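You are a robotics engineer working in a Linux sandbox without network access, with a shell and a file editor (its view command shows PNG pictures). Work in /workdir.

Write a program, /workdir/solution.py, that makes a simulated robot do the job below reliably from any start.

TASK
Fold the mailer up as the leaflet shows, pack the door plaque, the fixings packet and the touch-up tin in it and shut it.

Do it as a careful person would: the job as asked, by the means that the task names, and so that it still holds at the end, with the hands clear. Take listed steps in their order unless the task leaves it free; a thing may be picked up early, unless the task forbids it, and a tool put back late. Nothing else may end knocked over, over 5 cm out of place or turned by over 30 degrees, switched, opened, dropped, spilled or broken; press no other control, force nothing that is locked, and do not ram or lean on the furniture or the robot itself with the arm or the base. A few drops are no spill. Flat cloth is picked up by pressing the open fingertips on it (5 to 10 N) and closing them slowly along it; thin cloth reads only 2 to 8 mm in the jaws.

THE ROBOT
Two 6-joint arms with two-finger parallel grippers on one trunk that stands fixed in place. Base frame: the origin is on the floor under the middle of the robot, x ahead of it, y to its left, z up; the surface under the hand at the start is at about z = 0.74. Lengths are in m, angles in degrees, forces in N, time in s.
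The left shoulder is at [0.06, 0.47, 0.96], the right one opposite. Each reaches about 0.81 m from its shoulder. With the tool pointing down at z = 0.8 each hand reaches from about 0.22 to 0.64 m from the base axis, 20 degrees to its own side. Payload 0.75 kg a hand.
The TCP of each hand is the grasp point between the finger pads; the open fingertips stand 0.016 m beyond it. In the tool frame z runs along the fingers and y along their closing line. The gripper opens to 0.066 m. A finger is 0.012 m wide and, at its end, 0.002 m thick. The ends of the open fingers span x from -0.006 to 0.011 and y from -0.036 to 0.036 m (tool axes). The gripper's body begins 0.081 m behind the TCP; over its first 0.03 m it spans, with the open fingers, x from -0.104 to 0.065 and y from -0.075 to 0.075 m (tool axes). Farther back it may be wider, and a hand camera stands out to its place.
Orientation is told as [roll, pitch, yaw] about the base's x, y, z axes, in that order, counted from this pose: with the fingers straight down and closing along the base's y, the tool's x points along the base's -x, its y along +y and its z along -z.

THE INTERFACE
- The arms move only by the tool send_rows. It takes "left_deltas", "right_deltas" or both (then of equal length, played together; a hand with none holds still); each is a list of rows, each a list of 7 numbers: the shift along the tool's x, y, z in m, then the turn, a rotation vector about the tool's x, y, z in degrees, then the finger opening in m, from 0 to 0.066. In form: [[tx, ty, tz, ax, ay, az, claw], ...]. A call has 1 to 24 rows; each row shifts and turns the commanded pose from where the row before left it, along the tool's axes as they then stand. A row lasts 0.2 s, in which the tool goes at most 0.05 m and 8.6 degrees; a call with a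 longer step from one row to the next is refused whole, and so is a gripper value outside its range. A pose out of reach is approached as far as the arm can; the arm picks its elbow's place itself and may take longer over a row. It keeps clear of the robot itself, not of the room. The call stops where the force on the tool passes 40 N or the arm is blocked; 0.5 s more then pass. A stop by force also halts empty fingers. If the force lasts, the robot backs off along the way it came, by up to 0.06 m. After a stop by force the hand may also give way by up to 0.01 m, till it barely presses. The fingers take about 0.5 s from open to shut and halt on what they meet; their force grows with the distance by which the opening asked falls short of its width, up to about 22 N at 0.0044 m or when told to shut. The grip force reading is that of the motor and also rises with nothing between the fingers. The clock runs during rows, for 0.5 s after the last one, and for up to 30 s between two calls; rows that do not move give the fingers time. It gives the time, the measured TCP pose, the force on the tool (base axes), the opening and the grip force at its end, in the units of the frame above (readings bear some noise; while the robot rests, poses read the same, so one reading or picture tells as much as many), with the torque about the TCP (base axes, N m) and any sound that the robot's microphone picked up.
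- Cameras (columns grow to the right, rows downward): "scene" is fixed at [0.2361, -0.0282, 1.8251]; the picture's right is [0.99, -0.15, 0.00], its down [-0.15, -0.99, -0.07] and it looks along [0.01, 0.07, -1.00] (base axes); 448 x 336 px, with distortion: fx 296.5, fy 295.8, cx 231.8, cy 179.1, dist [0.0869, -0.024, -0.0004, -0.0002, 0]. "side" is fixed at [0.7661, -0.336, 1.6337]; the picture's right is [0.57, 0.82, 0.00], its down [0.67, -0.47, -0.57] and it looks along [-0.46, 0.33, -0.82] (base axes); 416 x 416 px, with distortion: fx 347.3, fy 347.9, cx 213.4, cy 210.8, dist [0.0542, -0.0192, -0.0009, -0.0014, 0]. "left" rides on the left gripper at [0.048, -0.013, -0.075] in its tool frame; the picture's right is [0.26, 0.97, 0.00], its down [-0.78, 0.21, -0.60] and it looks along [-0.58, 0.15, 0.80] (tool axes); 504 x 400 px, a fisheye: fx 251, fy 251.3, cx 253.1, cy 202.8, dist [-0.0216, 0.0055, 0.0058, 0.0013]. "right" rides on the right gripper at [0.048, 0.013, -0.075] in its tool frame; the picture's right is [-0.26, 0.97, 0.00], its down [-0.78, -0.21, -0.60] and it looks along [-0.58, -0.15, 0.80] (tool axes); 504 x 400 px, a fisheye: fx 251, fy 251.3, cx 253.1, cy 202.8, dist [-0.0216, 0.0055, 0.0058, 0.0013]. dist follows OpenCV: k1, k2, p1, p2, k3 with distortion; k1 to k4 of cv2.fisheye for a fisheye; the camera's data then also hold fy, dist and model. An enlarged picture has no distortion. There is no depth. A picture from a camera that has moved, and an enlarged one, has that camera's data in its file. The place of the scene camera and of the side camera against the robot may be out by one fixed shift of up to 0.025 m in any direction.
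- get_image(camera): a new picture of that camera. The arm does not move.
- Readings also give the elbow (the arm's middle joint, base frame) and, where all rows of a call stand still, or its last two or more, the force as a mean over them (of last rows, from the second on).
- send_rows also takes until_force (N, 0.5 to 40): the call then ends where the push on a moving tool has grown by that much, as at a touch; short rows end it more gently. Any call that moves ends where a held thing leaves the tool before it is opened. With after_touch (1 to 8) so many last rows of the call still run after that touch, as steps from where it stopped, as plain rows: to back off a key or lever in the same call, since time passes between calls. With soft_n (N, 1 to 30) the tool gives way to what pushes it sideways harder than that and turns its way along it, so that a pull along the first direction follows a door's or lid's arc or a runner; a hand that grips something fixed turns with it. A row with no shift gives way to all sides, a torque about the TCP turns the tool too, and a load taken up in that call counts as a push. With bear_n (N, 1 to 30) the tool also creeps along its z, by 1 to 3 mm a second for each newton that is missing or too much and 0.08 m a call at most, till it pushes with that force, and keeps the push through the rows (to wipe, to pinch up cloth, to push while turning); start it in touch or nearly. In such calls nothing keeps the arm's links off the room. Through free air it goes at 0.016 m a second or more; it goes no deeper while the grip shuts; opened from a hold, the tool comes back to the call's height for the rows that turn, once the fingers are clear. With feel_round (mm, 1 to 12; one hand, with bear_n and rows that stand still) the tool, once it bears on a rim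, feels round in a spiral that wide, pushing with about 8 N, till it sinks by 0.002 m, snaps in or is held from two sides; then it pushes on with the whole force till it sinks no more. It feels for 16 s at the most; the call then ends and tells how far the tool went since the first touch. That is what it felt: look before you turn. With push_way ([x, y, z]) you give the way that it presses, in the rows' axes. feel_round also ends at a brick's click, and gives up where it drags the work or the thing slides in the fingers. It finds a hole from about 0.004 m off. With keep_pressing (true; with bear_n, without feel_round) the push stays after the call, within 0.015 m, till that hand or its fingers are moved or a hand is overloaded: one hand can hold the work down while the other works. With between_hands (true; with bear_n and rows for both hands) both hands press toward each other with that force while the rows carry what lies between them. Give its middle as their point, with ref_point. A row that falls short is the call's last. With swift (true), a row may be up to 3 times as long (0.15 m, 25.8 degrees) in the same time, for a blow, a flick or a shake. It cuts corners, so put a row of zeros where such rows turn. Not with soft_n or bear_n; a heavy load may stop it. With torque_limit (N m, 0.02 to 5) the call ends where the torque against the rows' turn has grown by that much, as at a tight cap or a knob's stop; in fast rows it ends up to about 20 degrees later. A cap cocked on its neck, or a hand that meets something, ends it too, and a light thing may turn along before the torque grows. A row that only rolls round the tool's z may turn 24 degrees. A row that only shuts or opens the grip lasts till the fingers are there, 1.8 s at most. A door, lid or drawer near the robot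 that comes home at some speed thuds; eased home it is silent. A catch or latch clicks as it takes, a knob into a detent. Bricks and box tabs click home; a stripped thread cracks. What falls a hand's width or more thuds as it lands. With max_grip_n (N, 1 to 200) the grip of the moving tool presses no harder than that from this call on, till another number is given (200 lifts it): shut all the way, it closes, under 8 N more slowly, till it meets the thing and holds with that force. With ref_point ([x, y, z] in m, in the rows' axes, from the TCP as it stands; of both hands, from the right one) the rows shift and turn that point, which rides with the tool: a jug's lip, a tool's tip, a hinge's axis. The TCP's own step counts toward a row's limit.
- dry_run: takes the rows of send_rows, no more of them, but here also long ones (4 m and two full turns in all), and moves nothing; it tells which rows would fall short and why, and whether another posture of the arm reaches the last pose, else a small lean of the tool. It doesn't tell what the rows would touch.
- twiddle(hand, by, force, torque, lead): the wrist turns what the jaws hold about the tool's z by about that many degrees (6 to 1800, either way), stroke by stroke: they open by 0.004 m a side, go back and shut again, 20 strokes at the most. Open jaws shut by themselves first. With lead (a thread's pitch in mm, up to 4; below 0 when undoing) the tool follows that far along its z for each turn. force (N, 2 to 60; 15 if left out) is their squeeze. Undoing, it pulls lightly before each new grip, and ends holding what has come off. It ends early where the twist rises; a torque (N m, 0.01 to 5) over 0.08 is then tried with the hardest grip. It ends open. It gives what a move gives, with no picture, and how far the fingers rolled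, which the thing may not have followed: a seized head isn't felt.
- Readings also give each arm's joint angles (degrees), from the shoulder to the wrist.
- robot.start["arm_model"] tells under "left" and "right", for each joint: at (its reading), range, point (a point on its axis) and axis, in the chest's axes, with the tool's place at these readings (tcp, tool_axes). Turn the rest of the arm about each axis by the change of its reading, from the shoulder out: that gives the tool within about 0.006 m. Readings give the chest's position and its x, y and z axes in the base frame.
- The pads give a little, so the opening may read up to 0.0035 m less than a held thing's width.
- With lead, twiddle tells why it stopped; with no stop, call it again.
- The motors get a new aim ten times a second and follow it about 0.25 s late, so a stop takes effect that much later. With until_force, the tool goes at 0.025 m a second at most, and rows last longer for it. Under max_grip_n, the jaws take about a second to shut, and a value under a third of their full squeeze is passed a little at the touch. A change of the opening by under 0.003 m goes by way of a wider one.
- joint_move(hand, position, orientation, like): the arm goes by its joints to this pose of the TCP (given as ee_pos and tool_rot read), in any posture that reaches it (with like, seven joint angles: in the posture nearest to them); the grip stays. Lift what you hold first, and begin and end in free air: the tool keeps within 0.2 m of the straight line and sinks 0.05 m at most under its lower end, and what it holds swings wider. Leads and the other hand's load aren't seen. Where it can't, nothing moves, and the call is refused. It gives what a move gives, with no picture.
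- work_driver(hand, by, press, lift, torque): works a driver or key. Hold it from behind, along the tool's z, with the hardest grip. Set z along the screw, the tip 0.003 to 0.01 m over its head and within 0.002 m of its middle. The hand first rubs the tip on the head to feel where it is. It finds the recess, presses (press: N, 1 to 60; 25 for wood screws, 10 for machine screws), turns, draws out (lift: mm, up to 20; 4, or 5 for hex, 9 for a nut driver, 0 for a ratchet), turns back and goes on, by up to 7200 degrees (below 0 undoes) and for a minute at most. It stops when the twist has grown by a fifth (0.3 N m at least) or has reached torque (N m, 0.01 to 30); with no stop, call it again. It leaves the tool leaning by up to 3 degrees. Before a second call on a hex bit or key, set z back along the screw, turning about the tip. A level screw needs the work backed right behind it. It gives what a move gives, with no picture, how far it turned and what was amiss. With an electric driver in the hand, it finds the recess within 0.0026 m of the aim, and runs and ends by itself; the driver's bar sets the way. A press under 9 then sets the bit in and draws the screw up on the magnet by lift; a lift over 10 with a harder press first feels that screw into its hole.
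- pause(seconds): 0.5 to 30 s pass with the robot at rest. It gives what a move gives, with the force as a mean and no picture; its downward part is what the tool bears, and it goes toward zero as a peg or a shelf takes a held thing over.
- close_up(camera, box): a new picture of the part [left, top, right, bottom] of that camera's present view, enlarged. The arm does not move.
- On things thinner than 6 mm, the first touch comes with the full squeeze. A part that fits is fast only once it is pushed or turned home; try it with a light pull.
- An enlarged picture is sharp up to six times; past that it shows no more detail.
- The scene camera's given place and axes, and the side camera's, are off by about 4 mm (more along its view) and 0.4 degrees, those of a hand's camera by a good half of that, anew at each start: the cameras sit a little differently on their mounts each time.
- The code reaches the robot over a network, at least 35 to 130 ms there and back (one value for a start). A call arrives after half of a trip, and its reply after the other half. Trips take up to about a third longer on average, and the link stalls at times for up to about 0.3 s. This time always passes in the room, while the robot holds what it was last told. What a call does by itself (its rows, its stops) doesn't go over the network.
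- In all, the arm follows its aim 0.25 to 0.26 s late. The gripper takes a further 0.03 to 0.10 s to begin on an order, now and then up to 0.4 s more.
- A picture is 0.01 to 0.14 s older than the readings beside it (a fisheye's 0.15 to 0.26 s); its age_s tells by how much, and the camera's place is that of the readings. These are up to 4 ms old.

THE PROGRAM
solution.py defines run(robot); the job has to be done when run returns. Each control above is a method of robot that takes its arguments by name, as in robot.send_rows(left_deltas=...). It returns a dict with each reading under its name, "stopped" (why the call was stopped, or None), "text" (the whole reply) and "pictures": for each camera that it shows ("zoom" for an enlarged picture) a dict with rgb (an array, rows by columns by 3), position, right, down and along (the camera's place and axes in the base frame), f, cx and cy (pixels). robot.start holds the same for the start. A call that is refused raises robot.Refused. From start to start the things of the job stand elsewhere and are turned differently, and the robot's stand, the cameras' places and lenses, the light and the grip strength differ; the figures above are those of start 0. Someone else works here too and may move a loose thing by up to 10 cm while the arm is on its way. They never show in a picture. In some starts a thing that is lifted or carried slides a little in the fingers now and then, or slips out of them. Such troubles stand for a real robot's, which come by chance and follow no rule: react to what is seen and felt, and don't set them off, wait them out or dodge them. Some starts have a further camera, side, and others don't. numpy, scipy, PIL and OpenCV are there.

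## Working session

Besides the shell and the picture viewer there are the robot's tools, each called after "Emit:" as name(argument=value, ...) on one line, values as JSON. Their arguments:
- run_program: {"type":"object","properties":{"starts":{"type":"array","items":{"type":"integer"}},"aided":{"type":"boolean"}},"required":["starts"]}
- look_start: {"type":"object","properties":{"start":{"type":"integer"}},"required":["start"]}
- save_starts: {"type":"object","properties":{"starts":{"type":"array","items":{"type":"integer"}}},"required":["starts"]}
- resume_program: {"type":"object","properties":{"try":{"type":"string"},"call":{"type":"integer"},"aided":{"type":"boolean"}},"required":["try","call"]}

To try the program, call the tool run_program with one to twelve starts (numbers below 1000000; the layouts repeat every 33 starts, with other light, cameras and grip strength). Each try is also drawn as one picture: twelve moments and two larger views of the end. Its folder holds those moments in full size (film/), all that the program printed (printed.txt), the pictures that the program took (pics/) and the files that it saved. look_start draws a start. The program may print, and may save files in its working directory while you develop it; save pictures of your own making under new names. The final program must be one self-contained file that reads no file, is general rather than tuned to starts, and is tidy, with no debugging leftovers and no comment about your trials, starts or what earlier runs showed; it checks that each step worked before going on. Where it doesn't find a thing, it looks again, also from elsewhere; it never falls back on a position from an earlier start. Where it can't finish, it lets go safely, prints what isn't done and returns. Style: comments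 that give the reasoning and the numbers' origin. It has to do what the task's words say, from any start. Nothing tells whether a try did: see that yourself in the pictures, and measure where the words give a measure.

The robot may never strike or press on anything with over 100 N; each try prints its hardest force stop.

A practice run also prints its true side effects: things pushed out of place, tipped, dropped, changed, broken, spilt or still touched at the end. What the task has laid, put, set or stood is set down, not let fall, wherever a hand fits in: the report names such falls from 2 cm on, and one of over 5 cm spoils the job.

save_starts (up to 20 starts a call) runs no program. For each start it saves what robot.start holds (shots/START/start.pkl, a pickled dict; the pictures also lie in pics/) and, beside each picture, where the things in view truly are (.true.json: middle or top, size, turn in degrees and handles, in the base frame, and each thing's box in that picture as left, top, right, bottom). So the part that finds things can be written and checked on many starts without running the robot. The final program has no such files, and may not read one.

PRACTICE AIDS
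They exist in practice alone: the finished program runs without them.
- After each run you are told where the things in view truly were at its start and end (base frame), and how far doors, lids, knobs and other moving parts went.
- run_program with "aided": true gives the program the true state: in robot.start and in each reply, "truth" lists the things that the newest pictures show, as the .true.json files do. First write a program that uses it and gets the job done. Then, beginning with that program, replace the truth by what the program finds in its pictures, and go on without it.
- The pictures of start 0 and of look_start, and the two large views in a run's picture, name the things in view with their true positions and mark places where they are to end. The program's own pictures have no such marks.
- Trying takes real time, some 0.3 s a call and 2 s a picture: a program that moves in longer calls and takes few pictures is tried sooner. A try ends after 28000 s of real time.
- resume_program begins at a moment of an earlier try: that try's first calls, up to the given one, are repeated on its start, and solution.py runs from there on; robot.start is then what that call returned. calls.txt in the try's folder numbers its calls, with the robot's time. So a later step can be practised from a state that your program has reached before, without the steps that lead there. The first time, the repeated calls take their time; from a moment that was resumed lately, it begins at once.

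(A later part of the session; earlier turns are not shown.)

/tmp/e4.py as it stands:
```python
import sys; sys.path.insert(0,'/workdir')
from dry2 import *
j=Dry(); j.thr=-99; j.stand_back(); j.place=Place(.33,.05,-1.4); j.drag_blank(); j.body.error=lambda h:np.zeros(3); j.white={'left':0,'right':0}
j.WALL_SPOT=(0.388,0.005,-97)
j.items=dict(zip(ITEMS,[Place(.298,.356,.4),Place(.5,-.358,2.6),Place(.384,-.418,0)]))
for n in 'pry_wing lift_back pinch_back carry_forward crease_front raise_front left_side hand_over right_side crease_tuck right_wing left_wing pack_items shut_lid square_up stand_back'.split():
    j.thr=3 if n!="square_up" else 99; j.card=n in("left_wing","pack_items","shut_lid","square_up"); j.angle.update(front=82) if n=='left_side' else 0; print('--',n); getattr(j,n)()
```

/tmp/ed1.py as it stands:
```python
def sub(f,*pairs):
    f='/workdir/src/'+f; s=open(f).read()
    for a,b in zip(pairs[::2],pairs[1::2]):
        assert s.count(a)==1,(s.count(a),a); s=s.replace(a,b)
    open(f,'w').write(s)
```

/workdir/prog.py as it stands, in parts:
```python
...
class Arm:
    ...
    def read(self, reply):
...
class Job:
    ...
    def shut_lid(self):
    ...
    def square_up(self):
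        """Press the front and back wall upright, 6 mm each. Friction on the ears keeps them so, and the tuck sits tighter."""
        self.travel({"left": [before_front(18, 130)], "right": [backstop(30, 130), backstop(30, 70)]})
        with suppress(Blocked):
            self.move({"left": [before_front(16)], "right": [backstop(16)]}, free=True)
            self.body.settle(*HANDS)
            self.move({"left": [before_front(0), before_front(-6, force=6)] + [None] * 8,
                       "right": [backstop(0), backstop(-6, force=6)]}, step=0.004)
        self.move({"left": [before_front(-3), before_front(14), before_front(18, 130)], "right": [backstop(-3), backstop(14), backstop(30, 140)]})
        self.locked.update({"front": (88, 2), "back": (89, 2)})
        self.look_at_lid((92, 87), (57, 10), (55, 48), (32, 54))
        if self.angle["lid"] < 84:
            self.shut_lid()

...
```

```bash
cd /workdir; python3 - <<'E'
exec(open('/tmp/ed1.py').read())
sub('p5_job.py','''        if self.angle["lid"] < 84:
            self.shut_lid()''','''        if self.angle["lid"] < 80:      # the shut lid's angle is measured to about 5 degrees only
            self.shut_lid()''')
E
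tools/build.sh; python3 /tmp/e4.py | tail -5; cp prog.py solution.py; cp solution.py /tmp/solution_121.py; diff /tmp/solution_116.py solution.py | head -150
```

```text
square_up:1911 n=4 Rforce=2@3 Lstand=10@3 Lwrist=16@3 Rshoulder=18@3 Rback=21@3 Rlid=22@3 RearBR=23@3
square_up:1913 n=14 Rforce=-0@5 Lfront=0@4 Rback=0@4 Rlid=0@5 RwingR=5@5 RtopR=8@5 RouterR=9@5
square_up:1915 n=8 Lfront=0@0 Rback=0@0 Rlid=0@0 Rforce=1@2 RwingR=6@0 RouterR=10@0 RtopR=10@0
square_up:1917 n=13 Rforce=9@0 Lforce=15@1 Rshoulder=38@0 LwingL=39@1 LinnerL=40@0 Lfront=40@0 Ltuck=40@0
-- stand_back
224a225,233
>     def take_back(self, rows):
>         """These last rows were not sent, so the robot keeps the aim that it had before them."""
>         p, R = self.aim
>         for d in rows[::-1]:
>             R = R @ rot(-np.radians(d[3:6]))
>             p = p - R @ d[:3]
>         self.resync()
>         self.aim = (p, R)
> 
344c353
<             if reply["stopped"] or "out of reach" in reply["text"]:
---
>             if reply["stopped"]:
345a355,360
>             if "out of reach" in reply["text"]:
>                 for h in plan:
>                     self.arm[h].take_back(rows[h][k + 24:])
>                     if f"{h} hand out of reach" in reply["text"]:
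>                         self.arm[h].resync()
>                 raise Blocked("a pose is out of reach")
356d370
<         why = reply["stopped"] or "out of reach"
358c372
<             raise Blocked(why)
---
>             raise Blocked(reply["stopped"])
368c382
<         raise Blocked(why)
---
>         raise Blocked(reply["stopped"])
1116c1130
< def backstop(gap, X=28):
---
> def backstop(gap, X=28, force=0):
1118c1132,1137
<     return way((X, 66 + gap, 56), *leaning(55, 24))
---
>     return way((X, 66 + gap, 56), *leaning(55, 24), push=-force * EY)
> 
> 
> def before_front(gap, z=54, force=0):
>     """The left hand's shut fingers before the front wall, straight across from the backstop."""
>     return way((28, -64 - gap, z), *leaning(32, 205), push=force * EY)
1484c1503
<         for _ in range(6):
---
>         for _ in range(9):
1488a1508
>             end = Place(*end.xyr[:2], np.clip(end.yaw, start.yaw - 0.85, start.yaw + 0.85))      # a wider turn ends too near the robot's body
1495,1497c1515,1520
<             self.move({h: [drag_tip(h, Y[h], 12), drag_tip(h, Y[h], 3), drag_tip(h, Y[h], 3, 5.5)] for h in HANDS}, step=0.005)
<             with suppress(Blocked):     # late in a wide turn an arm can come too near the robot's body
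<                 self.body.move({h: [p.world(drag_tip(h, Y[h], 3, 5.5)) for p in start.path(end, 0.006)] + [None] for h in HANDS})
---
>             # The finger with the shorter way presses less, or it would pin the blank and the other would slip.
>             far = {h: np.linalg.norm(end.point(drag_tip(h, Y[h], 3).p) - start.point(drag_tip(h, Y[h], 3).p)) for h in HANDS}
>             pressed = {h: drag_tip(h, Y[h], 3, 1 + 10 * far[h] / max(far.values())) for h in HANDS}
>             self.move({h: [drag_tip(h, Y[h], 12), drag_tip(h, Y[h], 3), pressed[h]] for h in HANDS}, step=0.005)
>             with suppress(Blocked):
>                 self.body.move({h: [p.world(pressed[h]) for p in start.path(end, 0.006)] + [None] for h in HANDS})
1636,1637c1659,1662
<                 if flap.free_wall:      # far from the holding hand, this push turns the mailer by some degrees
<                     self.look({name: (86, 6)})
---
>                 if flap.free_wall:
>                     if np.linalg.norm(self.body.error(hand)) > 0.009:
>                         raise Blocked("the ear has caught on the floor")
>                     self.look({name: (86, 6)})      # far from the holding hand, this push turns the mailer by some degrees
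1881a1907,1920
>     def square_up(self):
>         """Press the front and back wall upright, 6 mm each. Friction on the ears keeps them so, and the tuck sits tighter."""
>         self.travel({"left": [before_front(18, 130)], "right": [backstop(30, 130), backstop(30, 70)]})
>         with suppress(Blocked):
>             self.move({"left": [before_front(16)], "right": [backstop(16)]}, free=True)
>             self.body.settle(*HANDS)
>             self.move({"left": [before_front(0), before_front(-6, force=6)] + [None] * 8,
>                        "right": [backstop(0), backstop(-6, force=6)]}, step=0.004)
>         self.move({"left": [before_front(-3), before_front(14), before_front(18, 130)], "right": [backstop(-3), backstop(14), backstop(30, 140)]})
>         self.locked.update({"front": (88, 2), "back": (89, 2)})
>         self.look_at_lid((92, 87), (57, 10), (55, 48), (32, 54))
>         if self.angle["lid"] < 80:      # the shut lid's angle is measured to about 5 degrees only
>             self.shut_lid()
> 
1901c1940
<          ("shutting the lid", "shut_lid stand_back"))
---
>          ("shutting the lid", "shut_lid square_up stand_back"))
```

Emit:
run_program(starts=[1012,1013,1014,1015,1016,1017,1018,1019,1020,1021,1022,1023])

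```text
start 1012: the program ran to its end; ended at 94 s after 56 calls; force stops 0; side effects: none; picture: runs/121_start1012/film.png
truly, at the start (base frame, m): mailer middle [0.39, 0.137, 0.742], turned -88.0 degrees; door plaque middle [0.461, 0.417, 0.748], turned 144.0 degrees; mailer inside top [0.394, 0.137, 0.743], turned -88.0 degrees; fixings packet middle [0.317, -0.137, 0.748], turned -17.0 degrees; touch-up tin middle [0.597, -0.042, 0.748], turned 175.0 degrees; mailer left inner wall middle [0.384, 0.334, 0.742], turned to 0.0 degrees (shut 90.0, open 0.0); mailer left wall top middle [0.385, 0.299, 0.742], turned to 0.0 degrees (shut 90.0, open 0.0); mailer left outer wall middle [0.386, 0.263, 0.742], turned to 0.0 degrees (shut 90.0, open 0.0); mailer left back ear middle [0.472, 0.254, 0.742], turned to 0.0 degrees (shut 90.0, open 0.0); mailer left front ear middle [0.302, 0.248, 0.742], turned to -0.0 degrees (shut 90.0, open 0.0); mailer left lid wing middle [0.558, 0.248, 0.742], turned to 0.0 degrees (shut 90.0, open 0.0); mailer right front ear middle [0.308, 0.021, 0.742], turned to -0.0 degrees (shut 90.0, open 0.0); mailer right inner wall middle [0.396, -0.06, 0.741], turned to 0.0 degrees (shut 90.0, open 0.0); mailer right wall top middle [0.395, -0.024, 0.742], turned to 0.0 degrees (shut 90.0, open 0.0); mailer right outer wall middle [0.394, 0.011, 0.742], turned to -0.0 degrees (shut 90.0, open 0.0); mailer back wall middle [0.477, 0.14, 0.742], turned to 0.0 degrees (shut 90.0, open 0.0)
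truly, at the end (base frame, m): mailer middle [0.39, 0.137, 0.742], turned -88.0 degrees; door plaque middle [0.295, 0.364, 0.75], turned -150.0 degrees; mailer inside top [0.394, 0.137, 0.743], turned -88.0 degrees; fixings packet middle [0.497, -0.356, 0.748], turned -30.0 degrees; touch-up tin middle [0.597, -0.042, 0.748], turned 175.0 degrees; mailer left front ear middle [0.302, 0.248, 0.742], turned to -0.0 degrees (shut 90.0, open 0.0); mailer left inner wall middle [0.384, 0.334, 0.741], turned to 0.0 degrees (shut 90.0, open 0.0); mailer left wall top middle [0.385, 0.299, 0.742], turned to -0.0 degrees (shut 90.0, open 0.0); mailer left outer wall middle [0.386, 0.263, 0.742], turned to 0.0 degrees (shut 90.0, open 0.0); mailer front wall middle [0.304, 0.135, 0.742], turned to 0.0 degrees (shut 90.0, open 0.0); mailer left back ear middle [0.472, 0.254, 0.742], turned to -0.0 degrees (shut 90.0, open 0.0); name slat middle [0.31, -0.64, 0.761], turned -90.0 degrees; name slat middle [0.352, -0.64, 0.761], turned -90.0 degrees; name slat middle [0.394, -0.64, 0.761], turned -90.0 degrees; mailer back wall middle [0.477, 0.14, 0.742], turned to 0.0 degrees (shut 90.0, open 0.0); name slat middle [0.436, -0.64, 0.761], turned -90.0 degrees
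truly, parts that move: mailer left inner wall turns from 90 (shut) to 0 (open) degrees: 0 at the start, 0 to 0 on the way, 0 at the end; mailer left wall top turns from 90 (shut) to 0 (open) degrees: 0 at the start, 0 to 0 on the way, -0 at the end; mailer left outer wall turns from 90 (shut) to 0 (open) degrees: 0 at the start, 0 to 0 on the way, 0 at the end; mailer left back ear turns from 90 (shut) to 0 (open) degrees: 0 at the start, 0 to 0 on the way, -0 at the end; mailer left front ear turns from 90 (shut) to 0 (open) degrees: -0 at the start, -0 to -0 on the way, -0 at the end; mailer left lid wing turns from 90 (shut) to 0 (open) degrees: 0 at the start, 0 to 0 on the way, -0 at the end; mailer right front ear turns from 90 (shut) to 0 (open) degrees: -0 at the start, -0 to -0 on the way, -0 at the end; mailer right inner wall turns from 90 (shut) to 0 (open) degrees: 0 at the start, 0 to 0 on the way, 0 at the end
Stopped because the touch-up tin could not be set aside. Not done: making room; raising the front and back walls; folding the ears and side walls; folding the lid's flaps; packing; shutting the lid.

start 1013: the program ran to its end; ended at 706 s after 431 calls; force stops 0; side effects: none; picture: runs/121_start1013/film.png
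truly, at the start (base frame, m): mailer middle [0.343, 0.055, 0.741], turned -70.0 degrees; door plaque middle [0.423, 0.394, 0.748], turned -95.0 degrees; mailer inside top [0.347, 0.056, 0.743], turned -70.0 degrees; fixings packet middle [0.412, -0.266, 0.748], turned -80.0 degrees; touch-up tin middle [0.584, -0.224, 0.748], turned 46.0 degrees; mailer left back ear middle [0.384, 0.191, 0.741], turned to 0.0 degrees (shut 90.0, open 0.0); mailer left outer wall middle [0.3, 0.173, 0.741], turned to -0.0 degrees (shut 90.0, open 0.0); mailer left wall top middle [0.288, 0.207, 0.741], turned to 0.0 degrees (shut 90.0, open 0.0); mailer left inner wall middle [0.276, 0.24, 0.741], turned to 0.0 degrees (shut 90.0, open 0.0); mailer left lid wing middle [0.468, 0.212, 0.741], turned to 0.0 degrees (shut 90.0, open 0.0); mailer right front ear middle [0.301, -0.081, 0.741], turned to -0.0 degrees (shut 90.0, open 0.0); mailer right wall top middle [0.398, -0.098, 0.741], turned to 0.0 degrees (shut 90.0, open 0.0); mailer right inner wall middle [0.41, -0.131, 0.741], turned to 0.0 degrees (shut 90.0, open 0.0); mailer back wall middle [0.424, 0.084, 0.741], turned to -0.0 degrees (shut 90.0, open 0.0); mailer right outer wall middle [0.386, -0.064, 0.741], turned to -0.0 degrees (shut 90.0, open 0.0); mailer left front ear middle [0.224, 0.133, 0.741], turned to -0.0 degrees (shut 90.0, open 0.0)
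truly, at the end (base frame, m): mailer middle [0.365, 0.002, 0.741], turned -88.0 degrees; door plaque middle [0.365, 0.006, 0.751], turned -89.0 degrees; mailer inside top [0.369, 0.002, 0.743], turned -88.0 degrees; fixings packet middle [0.362, 0.038, 0.767], turned -89.0 degrees; touch-up tin middle [0.368, -0.033, 0.767], turned 129.0 degrees; mailer left wall top middle [0.362, 0.092, 0.807], turned to 85.6 degrees (shut 90.0, open 0.0); mailer right wall top middle [0.369, -0.088, 0.807], turned to 87.1 degrees (shut 90.0, open 0.0); mailer right front ear middle [0.339, -0.089, 0.772], turned to 89.5 degrees (shut 90.0, open 0.0); mailer left front ear middle [0.333, 0.091, 0.772], turned to 89.5 degrees (shut 90.0, open 0.0); mailer left outer wall middle [0.362, 0.095, 0.774], turned to 89.6 degrees (shut 90.0, open 0.0); mailer right outer wall middle [0.369, -0.092, 0.774], turned to 89.6 degrees (shut 90.0, open 0.0); mailer left inner wall middle [0.363, 0.088, 0.775], turned to 93.8 degrees (shut 90.0, open 0.0); name slat middle [0.31, -0.64, 0.761], turned -90.0 degrees; mailer right inner wall middle [0.368, -0.084, 0.775], turned to 92.3 degrees (shut 90.0, open 0.0); mailer left lid wing middle [0.366, 0.082, 0.781], turned to 95.2 degrees (shut 90.0, open 0.0); mailer right lid wing middle [0.371, -0.078, 0.78], turned to 93.5 degrees (shut 90.0, open 0.0)
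truly, parts that move: mailer left back ear turns from 90 (shut) to 0 (open) degrees: 0 at the start, 0 to 153.9 on the way, 89.5 at the end; mailer left outer wall turns from 90 (shut) to 0 (open) degrees: -0 at the start, -0 to 90.4 on the way, 89.6 at the end; mailer left wall top turns from 90 (shut) to 0 (open) degrees: 0 at the start, 0 to 98.4 on the way, 85.6 at the end; mailer left inner wall turns from 90 (shut) to 0 (open) degrees: 0 at the start, -0.1 to 99.1 on the way, 93.8 at the end; mailer left lid wing turns from 90 (shut) to 0 (open) degrees: 0 at the start, -1.2 to 172 on the way, 95.2 at the end; mailer right front ear turns from 90 (shut) to 0 (open) degrees: -0 at the start, -32.4 to 163.3 on the way, 89.5 at the end; mailer right wall top turns from 90 (shut) to 0 (open) degrees: 0 at the start, 0 to 88.4 on the way, 87.1 at the end; mailer right inner wall turns from 90 (shut) to 0 (open) degrees: 0 at the start, 0 to 111.2 on the way, 92.3 at the end
The mailer is folded, packed and shut.

start 1014: the program ran to its end; ended at 690 s after 441 calls; force stops 0; side effects: none; picture: runs/121_start1014/film.png
truly, at the start (base frame, m): mailer middle [0.306, -0.056, 0.741], turned -101.0 degrees; door plaque middle [0.477, 0.269, 0.748], turned -107.0 degrees; mailer inside top [0.309, -0.057, 0.743], turned -101.0 degrees; fixings packet middle [0.535, -0.277, 0.748], turned -35.0 degrees; touch-up tin middle [0.42, -0.307, 0.748], turned -118.0 degrees; mailer left outer wall middle [0.329, 0.067, 0.741], turned to -0.0 degrees (shut 90.0, open 0.0); mailer left back ear middle [0.41, 0.04, 0.741], turned to 0.0 degrees (shut 90.0, open 0.0); mailer left wall top middle [0.336, 0.103, 0.741], turned to 0.0 degrees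 (shut 90.0, open 0.0); mailer left inner wall middle [0.342, 0.137, 0.741], turned to 0.0 degrees (shut 90.0, open 0.0); mailer left front ear middle [0.243, 0.071, 0.741], turned to -0.0 degrees (shut 90.0, open 0.0); mailer back wall middle [0.391, -0.072, 0.741], turned to -0.0 degrees (shut 90.0, open 0.0); mailer left lid wing middle [0.494, 0.016, 0.741], turned to 0.0 degrees (shut 90.0, open 0.0); mailer front wall middle [0.221, -0.04, 0.741], turned to 0.0 degrees (shut 90.0, open 0.0); mailer lid middle [0.474, -0.088, 0.741], turned to -0.0 degrees (shut 90.0, open 0.0); mailer right outer wall middle [0.282, -0.18, 0.741], turned to -0.0 degrees (shut 90.0, open 0.0); mailer right wall top middle [0.275, -0.215, 0.741], turned to 0.0 degrees (shut 90.0, open 0.0)
truly, at the end (base frame, m): mailer middle [0.361, -0.001, 0.741], turned -87.0 degrees; door plaque middle [0.36, 0.001, 0.751], turned -87.0 degrees; mailer inside top [0.365, -0.001, 0.743], turned -87.0 degrees; fixings packet middle [0.36, 0.034, 0.767], turned 91.0 degrees; touch-up tin middle [0.361, -0.034, 0.767], turned 45.0 degrees; mailer left wall top middle [0.356, 0.089, 0.807], turned to 80.1 degrees (shut 90.0, open 0.0); mailer right wall top middle [0.365, -0.091, 0.807], turned to 82.6 degrees (shut 90.0, open 0.0); mailer right front ear middle [0.336, -0.092, 0.772], turned to 89.5 degrees (shut 90.0, open 0.0); mailer left front ear middle [0.326, 0.087, 0.772], turned to 89.5 degrees (shut 90.0, open 0.0); mailer right outer wall middle [0.365, -0.094, 0.774], turned to 89.6 degrees (shut 90.0, open 0.0); mailer left outer wall middle [0.356, 0.092, 0.774], turned to 89.7 degrees (shut 90.0, open 0.0); mailer right inner wall middle [0.365, -0.087, 0.775], turned to 96.7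 degrees (shut 90.0, open 0.0); mailer left inner wall middle [0.356, 0.085, 0.776], turned to 99.2 degrees (shut 90.0, open 0.0); mailer right lid wing middle [0.368, -0.082, 0.78], turned to 91.4 degrees (shut 90.0, open 0.0); mailer left lid wing middle [0.36, 0.079, 0.78], turned to 95.8 degrees (shut 90.0, open 0.0); mailer left back ear middle [0.386, 0.091, 0.773], turned to 89.5 degrees (shut 90.0, open 0.0)
truly, parts that move: mailer left outer wall turns from 90 (shut) to 0 (open) degrees: -0 at the start, -0.1 to 90.4 on the way, 89.7 at the end; mailer left back ear turns from 90 (shut) to 0 (open) degrees: 0 at the start, 0 to 156.1 on the way, 89.5 at the end; mailer left wall top turns from 90 (shut) to 0 (open) degrees: 0 at the start, 0 to 92.5 on the way, 80.1 at the end; mailer left inner wall turns from 90 (shut) to 0 (open) degrees: 0 at the start, 0 to 106.7 on the way, 99.2 at the end; mailer left front ear turns from 90 (shut) to 0 (open) degrees: -0 at the start, -31.2 to 163.8 on the way, 89.5 at the end; mailer back wall turns from 90 (shut) to 0 (open) degrees: -0 at the start, -0.1 to 89.3 on the way, 89.3 at the end; mailer left lid wing turns from 90 (shut) to 0 (open) degrees: 0 at the start, -1 to 171.5 on the way, 95.8 at the end; mailer front wall turns from 90 (shut) to 0 (open) degrees: 0 at the start, 0 to 149.6 on the way, 91.2 at the end
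The mailer is folded, packed and shut.

start 1015: the program ran to its end; ended at 716 s after 446 calls; force stops 1, the hardest at 42 N; side effects: none; picture: runs/121_start1015/film.png
truly, at the start (base frame, m): mailer middle [0.281, 0.027, 0.741], turned -82.0 degrees; door plaque middle [0.38, 0.452, 0.748], turned -97.0 degrees; mailer inside top [0.285, 0.027, 0.743], turned -82.0 degrees; fixings packet middle [0.432, -0.277, 0.748], turned -108.0 degrees; touch-up tin middle [0.537, -0.217, 0.748], turned 80.0 degrees; mailer right inner wall middle [0.306, -0.168, 0.741], turned to 0.0 degrees (shut 90.0, open 0.0); mailer right wall top middle [0.302, -0.134, 0.741], turned to 0.0 degrees (shut 90.0, open 0.0); mailer right outer wall middle [0.297, -0.098, 0.741], turned to -0.0 degrees (shut 90.0, open 0.0); mailer right back ear middle [0.38, -0.075, 0.741], turned to 0.0 degrees (shut 90.0, open 0.0); mailer right front ear middle [0.211, -0.097, 0.741], turned to -0.0 degrees (shut 90.0, open 0.0); mailer left back ear middle [0.35, 0.151, 0.741], turned to 0.0 degrees (shut 90.0, open 0.0); mailer left outer wall middle [0.264, 0.152, 0.741], turned to -0.0 degrees (shut 90.0, open 0.0); mailer left wall top middle [0.259, 0.187, 0.741], turned to 0.0 degrees (shut 90.0, open 0.0); mailer left inner wall middle [0.255, 0.222, 0.741], turned to 0.0 degrees (shut 90.0, open 0.0); mailer back wall middle [0.366, 0.038, 0.741], turned to -0.0 degrees (shut 90.0, open 0.0); mailer left lid wing middle [0.437, 0.154, 0.741], turned to 0.0 degrees (shut 90.0, open 0.0)
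truly, at the end (base frame, m): mailer middle [0.373, 0.002, 0.741], turned -88.0 degrees; door plaque middle [0.378, 0.003, 0.751], turned 92.0 degrees; mailer inside top [0.377, 0.002, 0.743], turned -88.0 degrees; fixings packet middle [0.375, 0.036, 0.767], turned -88.0 degrees; touch-up tin middle [0.375, -0.033, 0.767], turned -152.0 degrees; mailer left wall top middle [0.37, 0.092, 0.807], turned to 84.9 degrees (shut 90.0, open 0.0); mailer right wall top middle [0.375, -0.088, 0.807], turned to 87.6 degrees (shut 90.0, open 0.0); mailer left front ear middle [0.341, 0.091, 0.772], turned to 89.5 degrees (shut 90.0, open 0.0); mailer left outer wall middle [0.37, 0.096, 0.774], turned to 89.6 degrees (shut 90.0, open 0.0); mailer right front ear middle [0.346, -0.089, 0.772], turned to 89.5 degrees (shut 90.0, open 0.0); name slat middle [0.31, -0.64, 0.761], turned -90.0 degrees; mailer right outer wall middle [0.376, -0.091, 0.774], turned to 89.6 degrees (shut 90.0, open 0.0); mailer left inner wall middle [0.37, 0.088, 0.775], turned to 94.5 degrees (shut 90.0, open 0.0); mailer left lid wing middle [0.374, 0.081, 0.781], turned to 96.4 degrees (shut 90.0, open 0.0); mailer right inner wall middle [0.375, -0.084, 0.775], turned to 91.8 degrees (shut 90.0, open 0.0); name slat middle [0.352, -0.64, 0.761], turned -90.0 degrees
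truly, parts that move: mailer right inner wall turns from 90 (shut) to 0 (open) degrees: 0 at the start, -0.1 to 110.5 on the way, 91.8 at the end; mailer right wall top turns from 90 (shut) to 0 (open) degrees: 0 at the start, 0 to 88.8 on the way, 87.6 at the end; mailer right outer wall turns from 90 (shut) to 0 (open) degrees: -0 at the start, -0 to 90.4 on the way, 89.6 at the end; mailer right back ear turns from 90 (shut) to 0 (open) degrees: 0 at the start, 0 to 161.2 on the way, 89.5 at the end; mailer right front ear turns from 90 (shut) to 0 (open) degrees: -0 at the start, -32.1 to 162.3 on the way, 89.5 at the end; mailer left back ear turns from 90 (shut) to 0 (open) degrees: 0 at the start, 0 to 159.5 on the way, 89.4 at the end; mailer left outer wall turns from 90 (shut) to 0 (open) degrees: -0 at the start, -0 to 90.4 on the way, 89.6 at the end; mailer left wall top turns from 90 (shut) to 0 (open) degrees: 0 at the start, 0 to 99.2 on the way, 84.9 at the end
The mailer is folded, packed and shut.

start 1016: the program ran to its end; ended at 730 s after 440 calls; force stops 0; side effects: none; picture: runs/121_start1016/film.png
truly, at the start (base frame, m): mailer middle [0.322, 0.036, 0.741], turned -66.0 degrees; door plaque middle [0.384, 0.334, 0.748], turned 120.0 degrees; mailer inside top [0.326, 0.037, 0.743], turned -66.0 degrees; fixings packet middle [0.281, -0.389, 0.748], turned 15.0 degrees; touch-up tin middle [0.369, -0.292, 0.748], turned 132.0 degrees; mailer left back ear middle [0.353, 0.174, 0.741], turned to 0.0 degrees (shut 90.0, open 0.0); mailer left outer wall middle [0.27, 0.15, 0.741], turned to -0.0 degrees (shut 90.0, open 0.0); mailer back wall middle [0.401, 0.071, 0.741], turned to -0.0 degrees (shut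 90.0, open 0.0); mailer left wall top middle [0.256, 0.183, 0.741], turned to 0.0 degrees (shut 90.0, open 0.0); mailer left lid wing middle [0.435, 0.203, 0.741], turned to 0.0 degrees (shut 90.0, open 0.0); mailer left inner wall middle [0.241, 0.215, 0.741], turned to 0.0 degrees (shut 90.0, open 0.0); mailer left front ear middle [0.198, 0.104, 0.741], turned to -0.0 degrees (shut 90.0, open 0.0); mailer lid middle [0.478, 0.106, 0.741], turned to -0.0 degrees (shut 90.0, open 0.0); mailer front wall middle [0.244, 0.0, 0.741], turned to 0.0 degrees (shut 90.0, open 0.0); mailer right back ear middle [0.447, -0.033, 0.741], turned to 0.0 degrees (shut 90.0, open 0.0); mailer right outer wall middle [0.374, -0.079, 0.741], turned to -0.0 degrees (shut 90.0, open 0.0)
truly, at the end (base frame, m): mailer middle [0.357, 0.0, 0.741], turned -83.0 degrees; door plaque middle [0.354, 0.008, 0.751], turned 96.0 degrees; mailer inside top [0.361, 0.001, 0.743], turned -83.0 degrees; fixings packet middle [0.35, 0.034, 0.767], turned 96.0 degrees; touch-up tin middle [0.362, -0.035, 0.767], turned -63.0 degrees; mailer left wall top middle [0.346, 0.09, 0.807], turned to 85.0 degrees (shut 90.0, open 0.0); mailer right wall top middle [0.367, -0.09, 0.807], turned to 87.5 degrees (shut 90.0, open 0.0); mailer left outer wall middle [0.346, 0.093, 0.774], turned to 89.6 degrees (shut 90.0, open 0.0); mailer left front ear middle [0.317, 0.086, 0.772], turned to 89.5 degrees (shut 90.0, open 0.0); mailer right front ear middle [0.338, -0.093, 0.772], turned to 89.5 degrees (shut 90.0, open 0.0); mailer left inner wall middle [0.347, 0.086, 0.775], turned to 94.3 degrees (shut 90.0, open 0.0); mailer left lid wing middle [0.351, 0.08, 0.78], turned to 94.7 degrees (shut 90.0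, open 0.0); mailer right outer wall middle [0.367, -0.093, 0.774], turned to 89.6 degrees (shut 90.0, open 0.0); mailer left back ear middle [0.377, 0.093, 0.773], turned to 89.5 degrees (shut 90.0, open 0.0); mailer right inner wall middle [0.366, -0.086, 0.775], turned to 91.8 degrees (shut 90.0, open 0.0); mailer right lid wing middle [0.369, -0.08, 0.78], turned to 92.6 degrees (shut 90.0, open 0.0)
truly, parts that move: mailer left back ear turns from 90 (shut) to 0 (open) degrees: 0 at the start, 0 to 158.7 on the way, 89.5 at the end; mailer left outer wall turns from 90 (shut) to 0 (open) degrees: -0 at the start, -0 to 90.4 on the way, 89.6 at the end; mailer back wall turns from 90 (shut) to 0 (open) degrees: -0 at the start, -0 to 89.7 on the way, 89.3 at the end; mailer left wall top turns from 90 (shut) to 0 (open) degrees: 0 at the start, 0 to 98.8 on the way, 85 at the end; mailer left lid wing turns from 90 (shut) to 0 (open) degrees: 0 at the start, 0 to 166.7 on the way, 94.7 at the end; mailer left inner wall turns from 90 (shut) to 0 (open) degrees: 0 at the start, -0.1 to 100.2 on the way, 94.3 at the end; mailer left front ear turns from 90 (shut) to 0 (open) degrees: -0 at the start, -31.3 to 159.6 on the way, 89.5 at the end; mailer lid turns from 90 (shut) to 0 (open) degrees: -0 at the start, -46.6 to 98.8 on the way, 93.1 at the end
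The mailer is folded, packed and shut.

start 1017: the program ran to its end; ended at 708 s after 456 calls; force stops 0; side effects: none; picture: runs/121_start1017/film.png
truly, at the start (base frame, m): mailer middle [0.324, -0.002, 0.741], turned -87.0 degrees; door plaque middle [0.3, 0.336, 0.748], turned 127.0 degrees; mailer inside top [0.328, -0.002, 0.743], turned -87.0 degrees; fixings packet middle [0.381, -0.291, 0.748], turned 132.0 degrees; touch-up tin middle [0.486, -0.314, 0.748], turned -162.0 degrees; mailer left outer wall middle [0.317, 0.124, 0.741], turned to -0.0 degrees (shut 90.0, open 0.0); mailer left wall top middle [0.316, 0.16, 0.741], turned to 0.0 degrees (shut 90.0, open 0.0); mailer left back ear middle [0.403, 0.116, 0.741], turned to 0.0 degrees (shut 90.0, open 0.0); mailer left inner wall middle [0.314, 0.195, 0.741], turned to 0.0 degrees (shut 90.0, open 0.0); mailer left front ear middle [0.233, 0.107, 0.741], turned to -0.0 degrees (shut 90.0, open 0.0); mailer back wall middle [0.41, 0.002, 0.741], turned to -0.0 degrees (shut 90.0, open 0.0); mailer left lid wing middle [0.49, 0.112, 0.741], turned to 0.0 degrees (shut 90.0, open 0.0); mailer front wall middle [0.238, -0.006, 0.741], turned to 0.0 degrees (shut 90.0, open 0.0); mailer right wall top middle [0.332, -0.164, 0.741], turned to 0.0 degrees (shut 90.0, open 0.0); mailer lid middle [0.495, 0.006, 0.741], turned to -0.0 degrees (shut 90.0, open 0.0); mailer right outer wall middle [0.33, -0.128, 0.741], turned to -0.0 degrees (shut 90.0, open 0.0)
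truly, at the end (base frame, m): mailer middle [0.376, 0.004, 0.741], turned -88.0 degrees; door plaque middle [0.373, 0.007, 0.751], turned -88.0 degrees; mailer inside top [0.38, 0.004, 0.743], turned -88.0 degrees; fixings packet middle [0.371, 0.04, 0.767], turned -87.0 degrees; touch-up tin middle [0.381, -0.028, 0.767], turned -25.0 degrees; mailer left wall top middle [0.373, 0.094, 0.807], turned to 82.1 degrees (shut 90.0, open 0.0); mailer right wall top middle [0.378, -0.087, 0.807], turned to 83.6 degrees (shut 90.0, open 0.0); mailer left front ear middle [0.343, 0.093, 0.772], turned to 89.5 degrees (shut 90.0, open 0.0); mailer left outer wall middle [0.373, 0.097, 0.774], turned to 89.6 degrees (shut 90.0, open 0.0); mailer right front ear middle [0.349, -0.087, 0.772], turned to 89.5 degrees (shut 90.0, open 0.0); mailer left inner wall middle [0.373, 0.09, 0.775], turned to 97.2 degrees (shut 90.0, open 0.0); mailer left lid wing middle [0.377, 0.084, 0.781], turned to 95.1 degrees (shut 90.0, open 0.0); mailer right outer wall middle [0.379, -0.09, 0.774], turned to 89.6 degrees (shut 90.0, open 0.0); mailer right inner wall middle [0.378, -0.083, 0.775], turned to 95.7 degrees (shut 90.0, open 0.0); mailer left back ear middle [0.403, 0.095, 0.773], turned to 89.5 degrees (shut 90.0, open 0.0); mailer right lid wing middle [0.382, -0.077, 0.78], turned to 92.8 degrees (shut 90.0, open 0.0)
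truly, parts that move: mailer left outer wall turns from 90 (shut) to 0 (open) degrees: -0 at the start, -0.1 to 90.4 on the way, 89.6 at the end; mailer left wall top turns from 90 (shut) to 0 (open) degrees: 0 at the start, 0 to 98.9 on the way, 82.1 at the end; mailer left back ear turns from 90 (shut) to 0 (open) degrees: 0 at the start, 0 to 154.9 on the way, 89.5 at the end; mailer left inner wall turns from 90 (shut) to 0 (open) degrees: 0 at the start, -0.1 to 107 on the way, 97.2 at the end; mailer left front ear turns from 90 (shut) to 0 (open) degrees: -0 at the start, -28.3 to 158.5 on the way, 89.5 at the end; mailer back wall turns from 90 (shut) to 0 (open) degrees: -0 at the start, -0.1 to 89.3 on the way, 89.3 at the end; mailer left lid wing turns from 90 (shut) to 0 (open) degrees: 0 at the start, 0 to 167.7 on the way, 95.1 at the end; mailer front wall turns from 90 (shut) to 0 (open) degrees: 0 at the start, 0 to 148.9 on the way, 91.2 at the end
The mailer is folded, packed and shut.

start 1018: the program ran to its end; ended at 712 s after 445 calls; force stops 1, the hardest at 40 N; side effects: none; picture: runs/121_start1018/film.png
truly, at the start (base frame, m): mailer middle [0.34, 0.017, 0.741], turned -53.0 degrees; door plaque middle [0.458, 0.372, 0.748], turned 145.0 degrees; mailer inside top [0.343, 0.019, 0.743], turned -53.0 degrees; fixings packet middle [0.447, -0.291, 0.748], turned -122.0 degrees; touch-up tin middle [0.351, -0.233, 0.748], turned 139.0 degrees; mailer left back ear middle [0.34, 0.159, 0.741], turned to 0.0 degrees (shut 90.0, open 0.0); mailer left outer wall middle [0.264, 0.118, 0.741], turned to -0.0 degrees (shut 90.0, open 0.0); mailer left wall top middle [0.243, 0.146, 0.741], turned to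 0.0 degrees (shut 90.0, open 0.0); mailer left inner wall middle [0.222, 0.175, 0.741], turned to 0.0 degrees (shut 90.0, open 0.0); mailer left lid wing middle [0.414, 0.205, 0.741], turned to 0.0 degrees (shut 90.0, open 0.0); mailer right front ear middle [0.34, -0.125, 0.741], turned to -0.0 degrees (shut 90.0, open 0.0); mailer back wall middle [0.409, 0.069, 0.741], turned to -0.0 degrees (shut 90.0, open 0.0); mailer front wall middle [0.271, -0.035, 0.741], turned to 0.0 degrees (shut 90.0, open 0.0); mailer left front ear middle [0.204, 0.057, 0.741], turned to -0.0 degrees (shut 90.0, open 0.0); mailer lid middle [0.477, 0.12, 0.741], turned to -0.0 degrees (shut 90.0, open 0.0); mailer right outer wall middle [0.416, -0.084, 0.741], turned to -0.0 degrees (shut 90.0, open 0.0)
truly, at the end (base frame, m): mailer middle [0.369, 0.006, 0.741], turned -88.0 degrees; door plaque middle [0.372, 0.006, 0.751], turned 90.0 degrees; mailer inside top [0.373, 0.006, 0.743], turned -88.0 degrees; fixings packet middle [0.372, 0.034, 0.767], turned -88.0 degrees; touch-up tin middle [0.386, -0.032, 0.767], turned -76.0 degrees; mailer left wall top middle [0.367, 0.096, 0.807], turned to 85.8 degrees (shut 90.0, open 0.0); mailer right wall top middle [0.371, -0.085, 0.807], turned to 84.8 degrees (shut 90.0, open 0.0); mailer left front ear middle [0.337, 0.095, 0.772], turned to 89.5 degrees (shut 90.0, open 0.0); mailer left outer wall middle [0.367, 0.099, 0.774], turned to 89.6 degrees (shut 90.0, open 0.0); mailer right front ear middle [0.342, -0.085, 0.772], turned to 89.5 degrees (shut 90.0, open 0.0); mailer left inner wall middle [0.367, 0.092, 0.775], turned to 93.5 degrees (shut 90.0, open 0.0); mailer right outer wall middle [0.372, -0.088, 0.774], turned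 to 89.6 degrees (shut 90.0, open 0.0); mailer left lid wing middle [0.37, 0.086, 0.78], turned to 93.3 degrees (shut 90.0, open 0.0); mailer right inner wall middle [0.371, -0.081, 0.775], turned to 94.5 degrees (shut 90.0, open 0.0); mailer left back ear middle [0.397, 0.097, 0.773], turned to 89.5 degrees (shut 90.0, open 0.0); mailer right lid wing middle [0.374, -0.075, 0.78], turned to 92.7 degrees (shut 90.0, open 0.0)
truly, parts that move: mailer left back ear turns from 90 (shut) to 0 (open) degrees: 0 at the start, 0 to 157.6 on the way, 89.5 at the end; mailer left outer wall turns from 90 (shut) to 0 (open) degrees: -0 at the start, -0 to 90.4 on the way, 89.6 at the end; mailer left wall top turns from 90 (shut) to 0 (open) degrees: 0 at the start, 0 to 99.2 on the way, 85.8 at the end; mailer left inner wall turns from 90 (shut) to 0 (open) degrees: 0 at the start, -0.1 to 110.2 on the way, 93.5 at the end; mailer left lid wing turns from 90 (shut) to 0 (open) degrees: 0 at the start, 0 to 166.3 on the way, 93.3 at the end; mailer right front ear turns from 90 (shut) to 0 (open) degrees: -0 at the start, -34.2 to 160.2 on the way, 89.5 at the end; mailer back wall turns from 90 (shut) to 0 (open) degrees: -0 at the start, -0.1 to 89.6 on the way, 89.3 at the end; mailer front wall turns from 90 (shut) to 0 (open) degrees: 0 at the start, 0 to 150.3 on the way, 91.2 at the end
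The mailer is folded, packed and shut.

start 1019: the program ran to its end; ended at 633 s after 407 calls; force stops 4, the hardest at 55 N; side effects: none; picture: runs/121_start1019/film.png
truly, at the start (base frame, m): mailer middle [0.312, -0.074, 0.741], turned -89.0 degrees; door plaque middle [0.319, 0.377, 0.748], turned 171.0 degrees; mailer inside top [0.316, -0.074, 0.743], turned -89.0 degrees; fixings packet middle [0.433, -0.427, 0.748], turned -67.0 degrees; touch-up tin middle [0.504, -0.27, 0.748], turned 61.0 degrees; mailer left back ear middle [0.396, 0.041, 0.741], turned to 0.0 degrees (shut 90.0, open 0.0); mailer left outer wall middle [0.31, 0.052, 0.741], turned to -0.0 degrees (shut 90.0, open 0.0); mailer left wall top middle [0.31, 0.087, 0.741], turned to 0.0 degrees (shut 90.0, open 0.0); mailer left inner wall middle [0.309, 0.123, 0.741], turned to 0.0 degrees (shut 90.0, open 0.0); mailer back wall middle [0.399, -0.073, 0.741], turned to -0.0 degrees (shut 90.0, open 0.0); mailer left lid wing middle [0.482, 0.034, 0.741], turned to 0.0 degrees (shut 90.0, open 0.0); mailer left front ear middle [0.225, 0.038, 0.741], turned to -0.0 degrees (shut 90.0, open 0.0); mailer lid middle [0.484, -0.072, 0.741], turned to -0.0 degrees (shut 90.0, open 0.0); mailer front wall middle [0.226, -0.076, 0.741], turned to 0.0 degrees (shut 90.0, open 0.0); mailer right back ear middle [0.399, -0.187, 0.741], turned to 0.0 degrees (shut 90.0, open 0.0); mailer right inner wall middle [0.315, -0.271, 0.741], turned to 0.0 degrees (shut 90.0, open 0.0)
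truly, at the end (base frame, m): mailer middle [0.373, -0.001, 0.741], turned -87.0 degrees; door plaque middle [0.37, -0.004, 0.751], turned 93.0 degrees; mailer inside top [0.377, -0.001, 0.743], turned -87.0 degrees; fixings packet middle [0.37, 0.029, 0.767], turned 92.0 degrees; touch-up tin middle [0.383, -0.038, 0.767], turned -172.0 degrees; mailer left wall top middle [0.368, 0.089, 0.807], turned to 87.4 degrees (shut 90.0, open 0.0); mailer right wall top middle [0.377, -0.091, 0.807], turned to 84.6 degrees (shut 90.0, open 0.0); mailer left front ear middle [0.339, 0.088, 0.772], turned to 89.5 degrees (shut 90.0, open 0.0); mailer left outer wall middle [0.368, 0.092, 0.774], turned to 89.6 degrees (shut 90.0, open 0.0); mailer right front ear middle [0.348, -0.092, 0.772], turned to 89.5 degrees (shut 90.0, open 0.0); mailer left inner wall middle [0.368, 0.085, 0.775], turned to 92.0 degrees (shut 90.0, open 0.0); mailer left lid wing middle [0.372, 0.079, 0.78], turned to 94.4 degrees (shut 90.0, open 0.0); mailer right outer wall middle [0.377, -0.094, 0.774], turned to 89.6 degrees (shut 90.0, open 0.0); mailer left back ear middle [0.399, 0.091, 0.773], turned to 89.5 degrees (shut 90.0, open 0.0); mailer right inner wall middle [0.377, -0.087, 0.775], turned to 94.8 degrees (shut 90.0, open 0.0); mailer right lid wing middle [0.38, -0.082, 0.78], turned to 92.0 degrees (shut 90.0, open 0.0)
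truly, parts that move: mailer left back ear turns from 90 (shut) to 0 (open) degrees: 0 at the start, 0 to 161.7 on the way, 89.5 at the end; mailer left outer wall turns from 90 (shut) to 0 (open) degrees: -0 at the start, -1.9 to 90.4 on the way, 89.6 at the end; mailer left wall top turns from 90 (shut) to 0 (open) degrees: 0 at the start, 0 to 98.7 on the way, 87.4 at the end; mailer left inner wall turns from 90 (shut) to 0 (open) degrees: 0 at the start, 0 to 105.1 on the way, 92 at the end; mailer back wall turns from 90 (shut) to 0 (open) degrees: -0 at the start, -0.1 to 89.5 on the way, 89.3 at the end; mailer left lid wing turns from 90 (shut) to 0 (open) degrees: 0 at the start, 0 to 166.8 on the way, 94.4 at the end; mailer left front ear turns from 90 (shut) to 0 (open) degrees: -0 at the start, -34.4 to 160.4 on the way, 89.5 at the end; mailer lid turns from 90 (shut) to 0 (open) degrees: -0 at the start, -51.2 to 99.1 on the way, 93.1 at the end
The mailer is folded, packed and shut.

start 1020: the program ran to its end; ended at 311 s after 199 calls; force stops 2, the hardest at 40 N; side effects: mailer right inner is still touched; picture: runs/121_start1020/film.png
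truly, at the start (base frame, m): mailer middle [0.356, -0.012, 0.741], turned -80.0 degrees; door plaque middle [0.379, 0.424, 0.748], turned 151.0 degrees; mailer inside top [0.36, -0.011, 0.743], turned -80.0 degrees; fixings packet middle [0.566, -0.167, 0.748], turned -155.0 degrees; touch-up tin middle [0.46, -0.358, 0.748], turned 175.0 degrees; mailer left back ear middle [0.421, 0.115, 0.741], turned to 0.0 degrees (shut 90.0, open 0.0); mailer left wall top middle [0.329, 0.148, 0.741], turned to 0.0 degrees (shut 90.0, open 0.0); mailer left outer wall middle [0.335, 0.113, 0.741], turned to -0.0 degrees (shut 90.0, open 0.0); mailer left inner wall middle [0.323, 0.183, 0.741], turned to 0.0 degrees (shut 90.0, open 0.0); mailer left lid wing middle [0.507, 0.122, 0.741], turned to 0.0 degrees (shut 90.0, open 0.0); mailer back wall middle [0.442, 0.003, 0.741], turned to -0.0 degrees (shut 90.0, open 0.0); mailer left front ear middle [0.253, 0.086, 0.741], turned to -0.0 degrees (shut 90.0, open 0.0); mailer lid middle [0.525, 0.017, 0.741], turned to -0.0 degrees (shut 90.0, open 0.0); mailer right inner wall middle [0.39, -0.206, 0.741], turned to 0.0 degrees (shut 90.0, open 0.0); mailer front wall middle [0.271, -0.026, 0.741], turned to 0.0 degrees (shut 90.0, open 0.0); mailer right wall top middle [0.384, -0.171, 0.741], turned to 0.0 degrees (shut 90.0, open 0.0)
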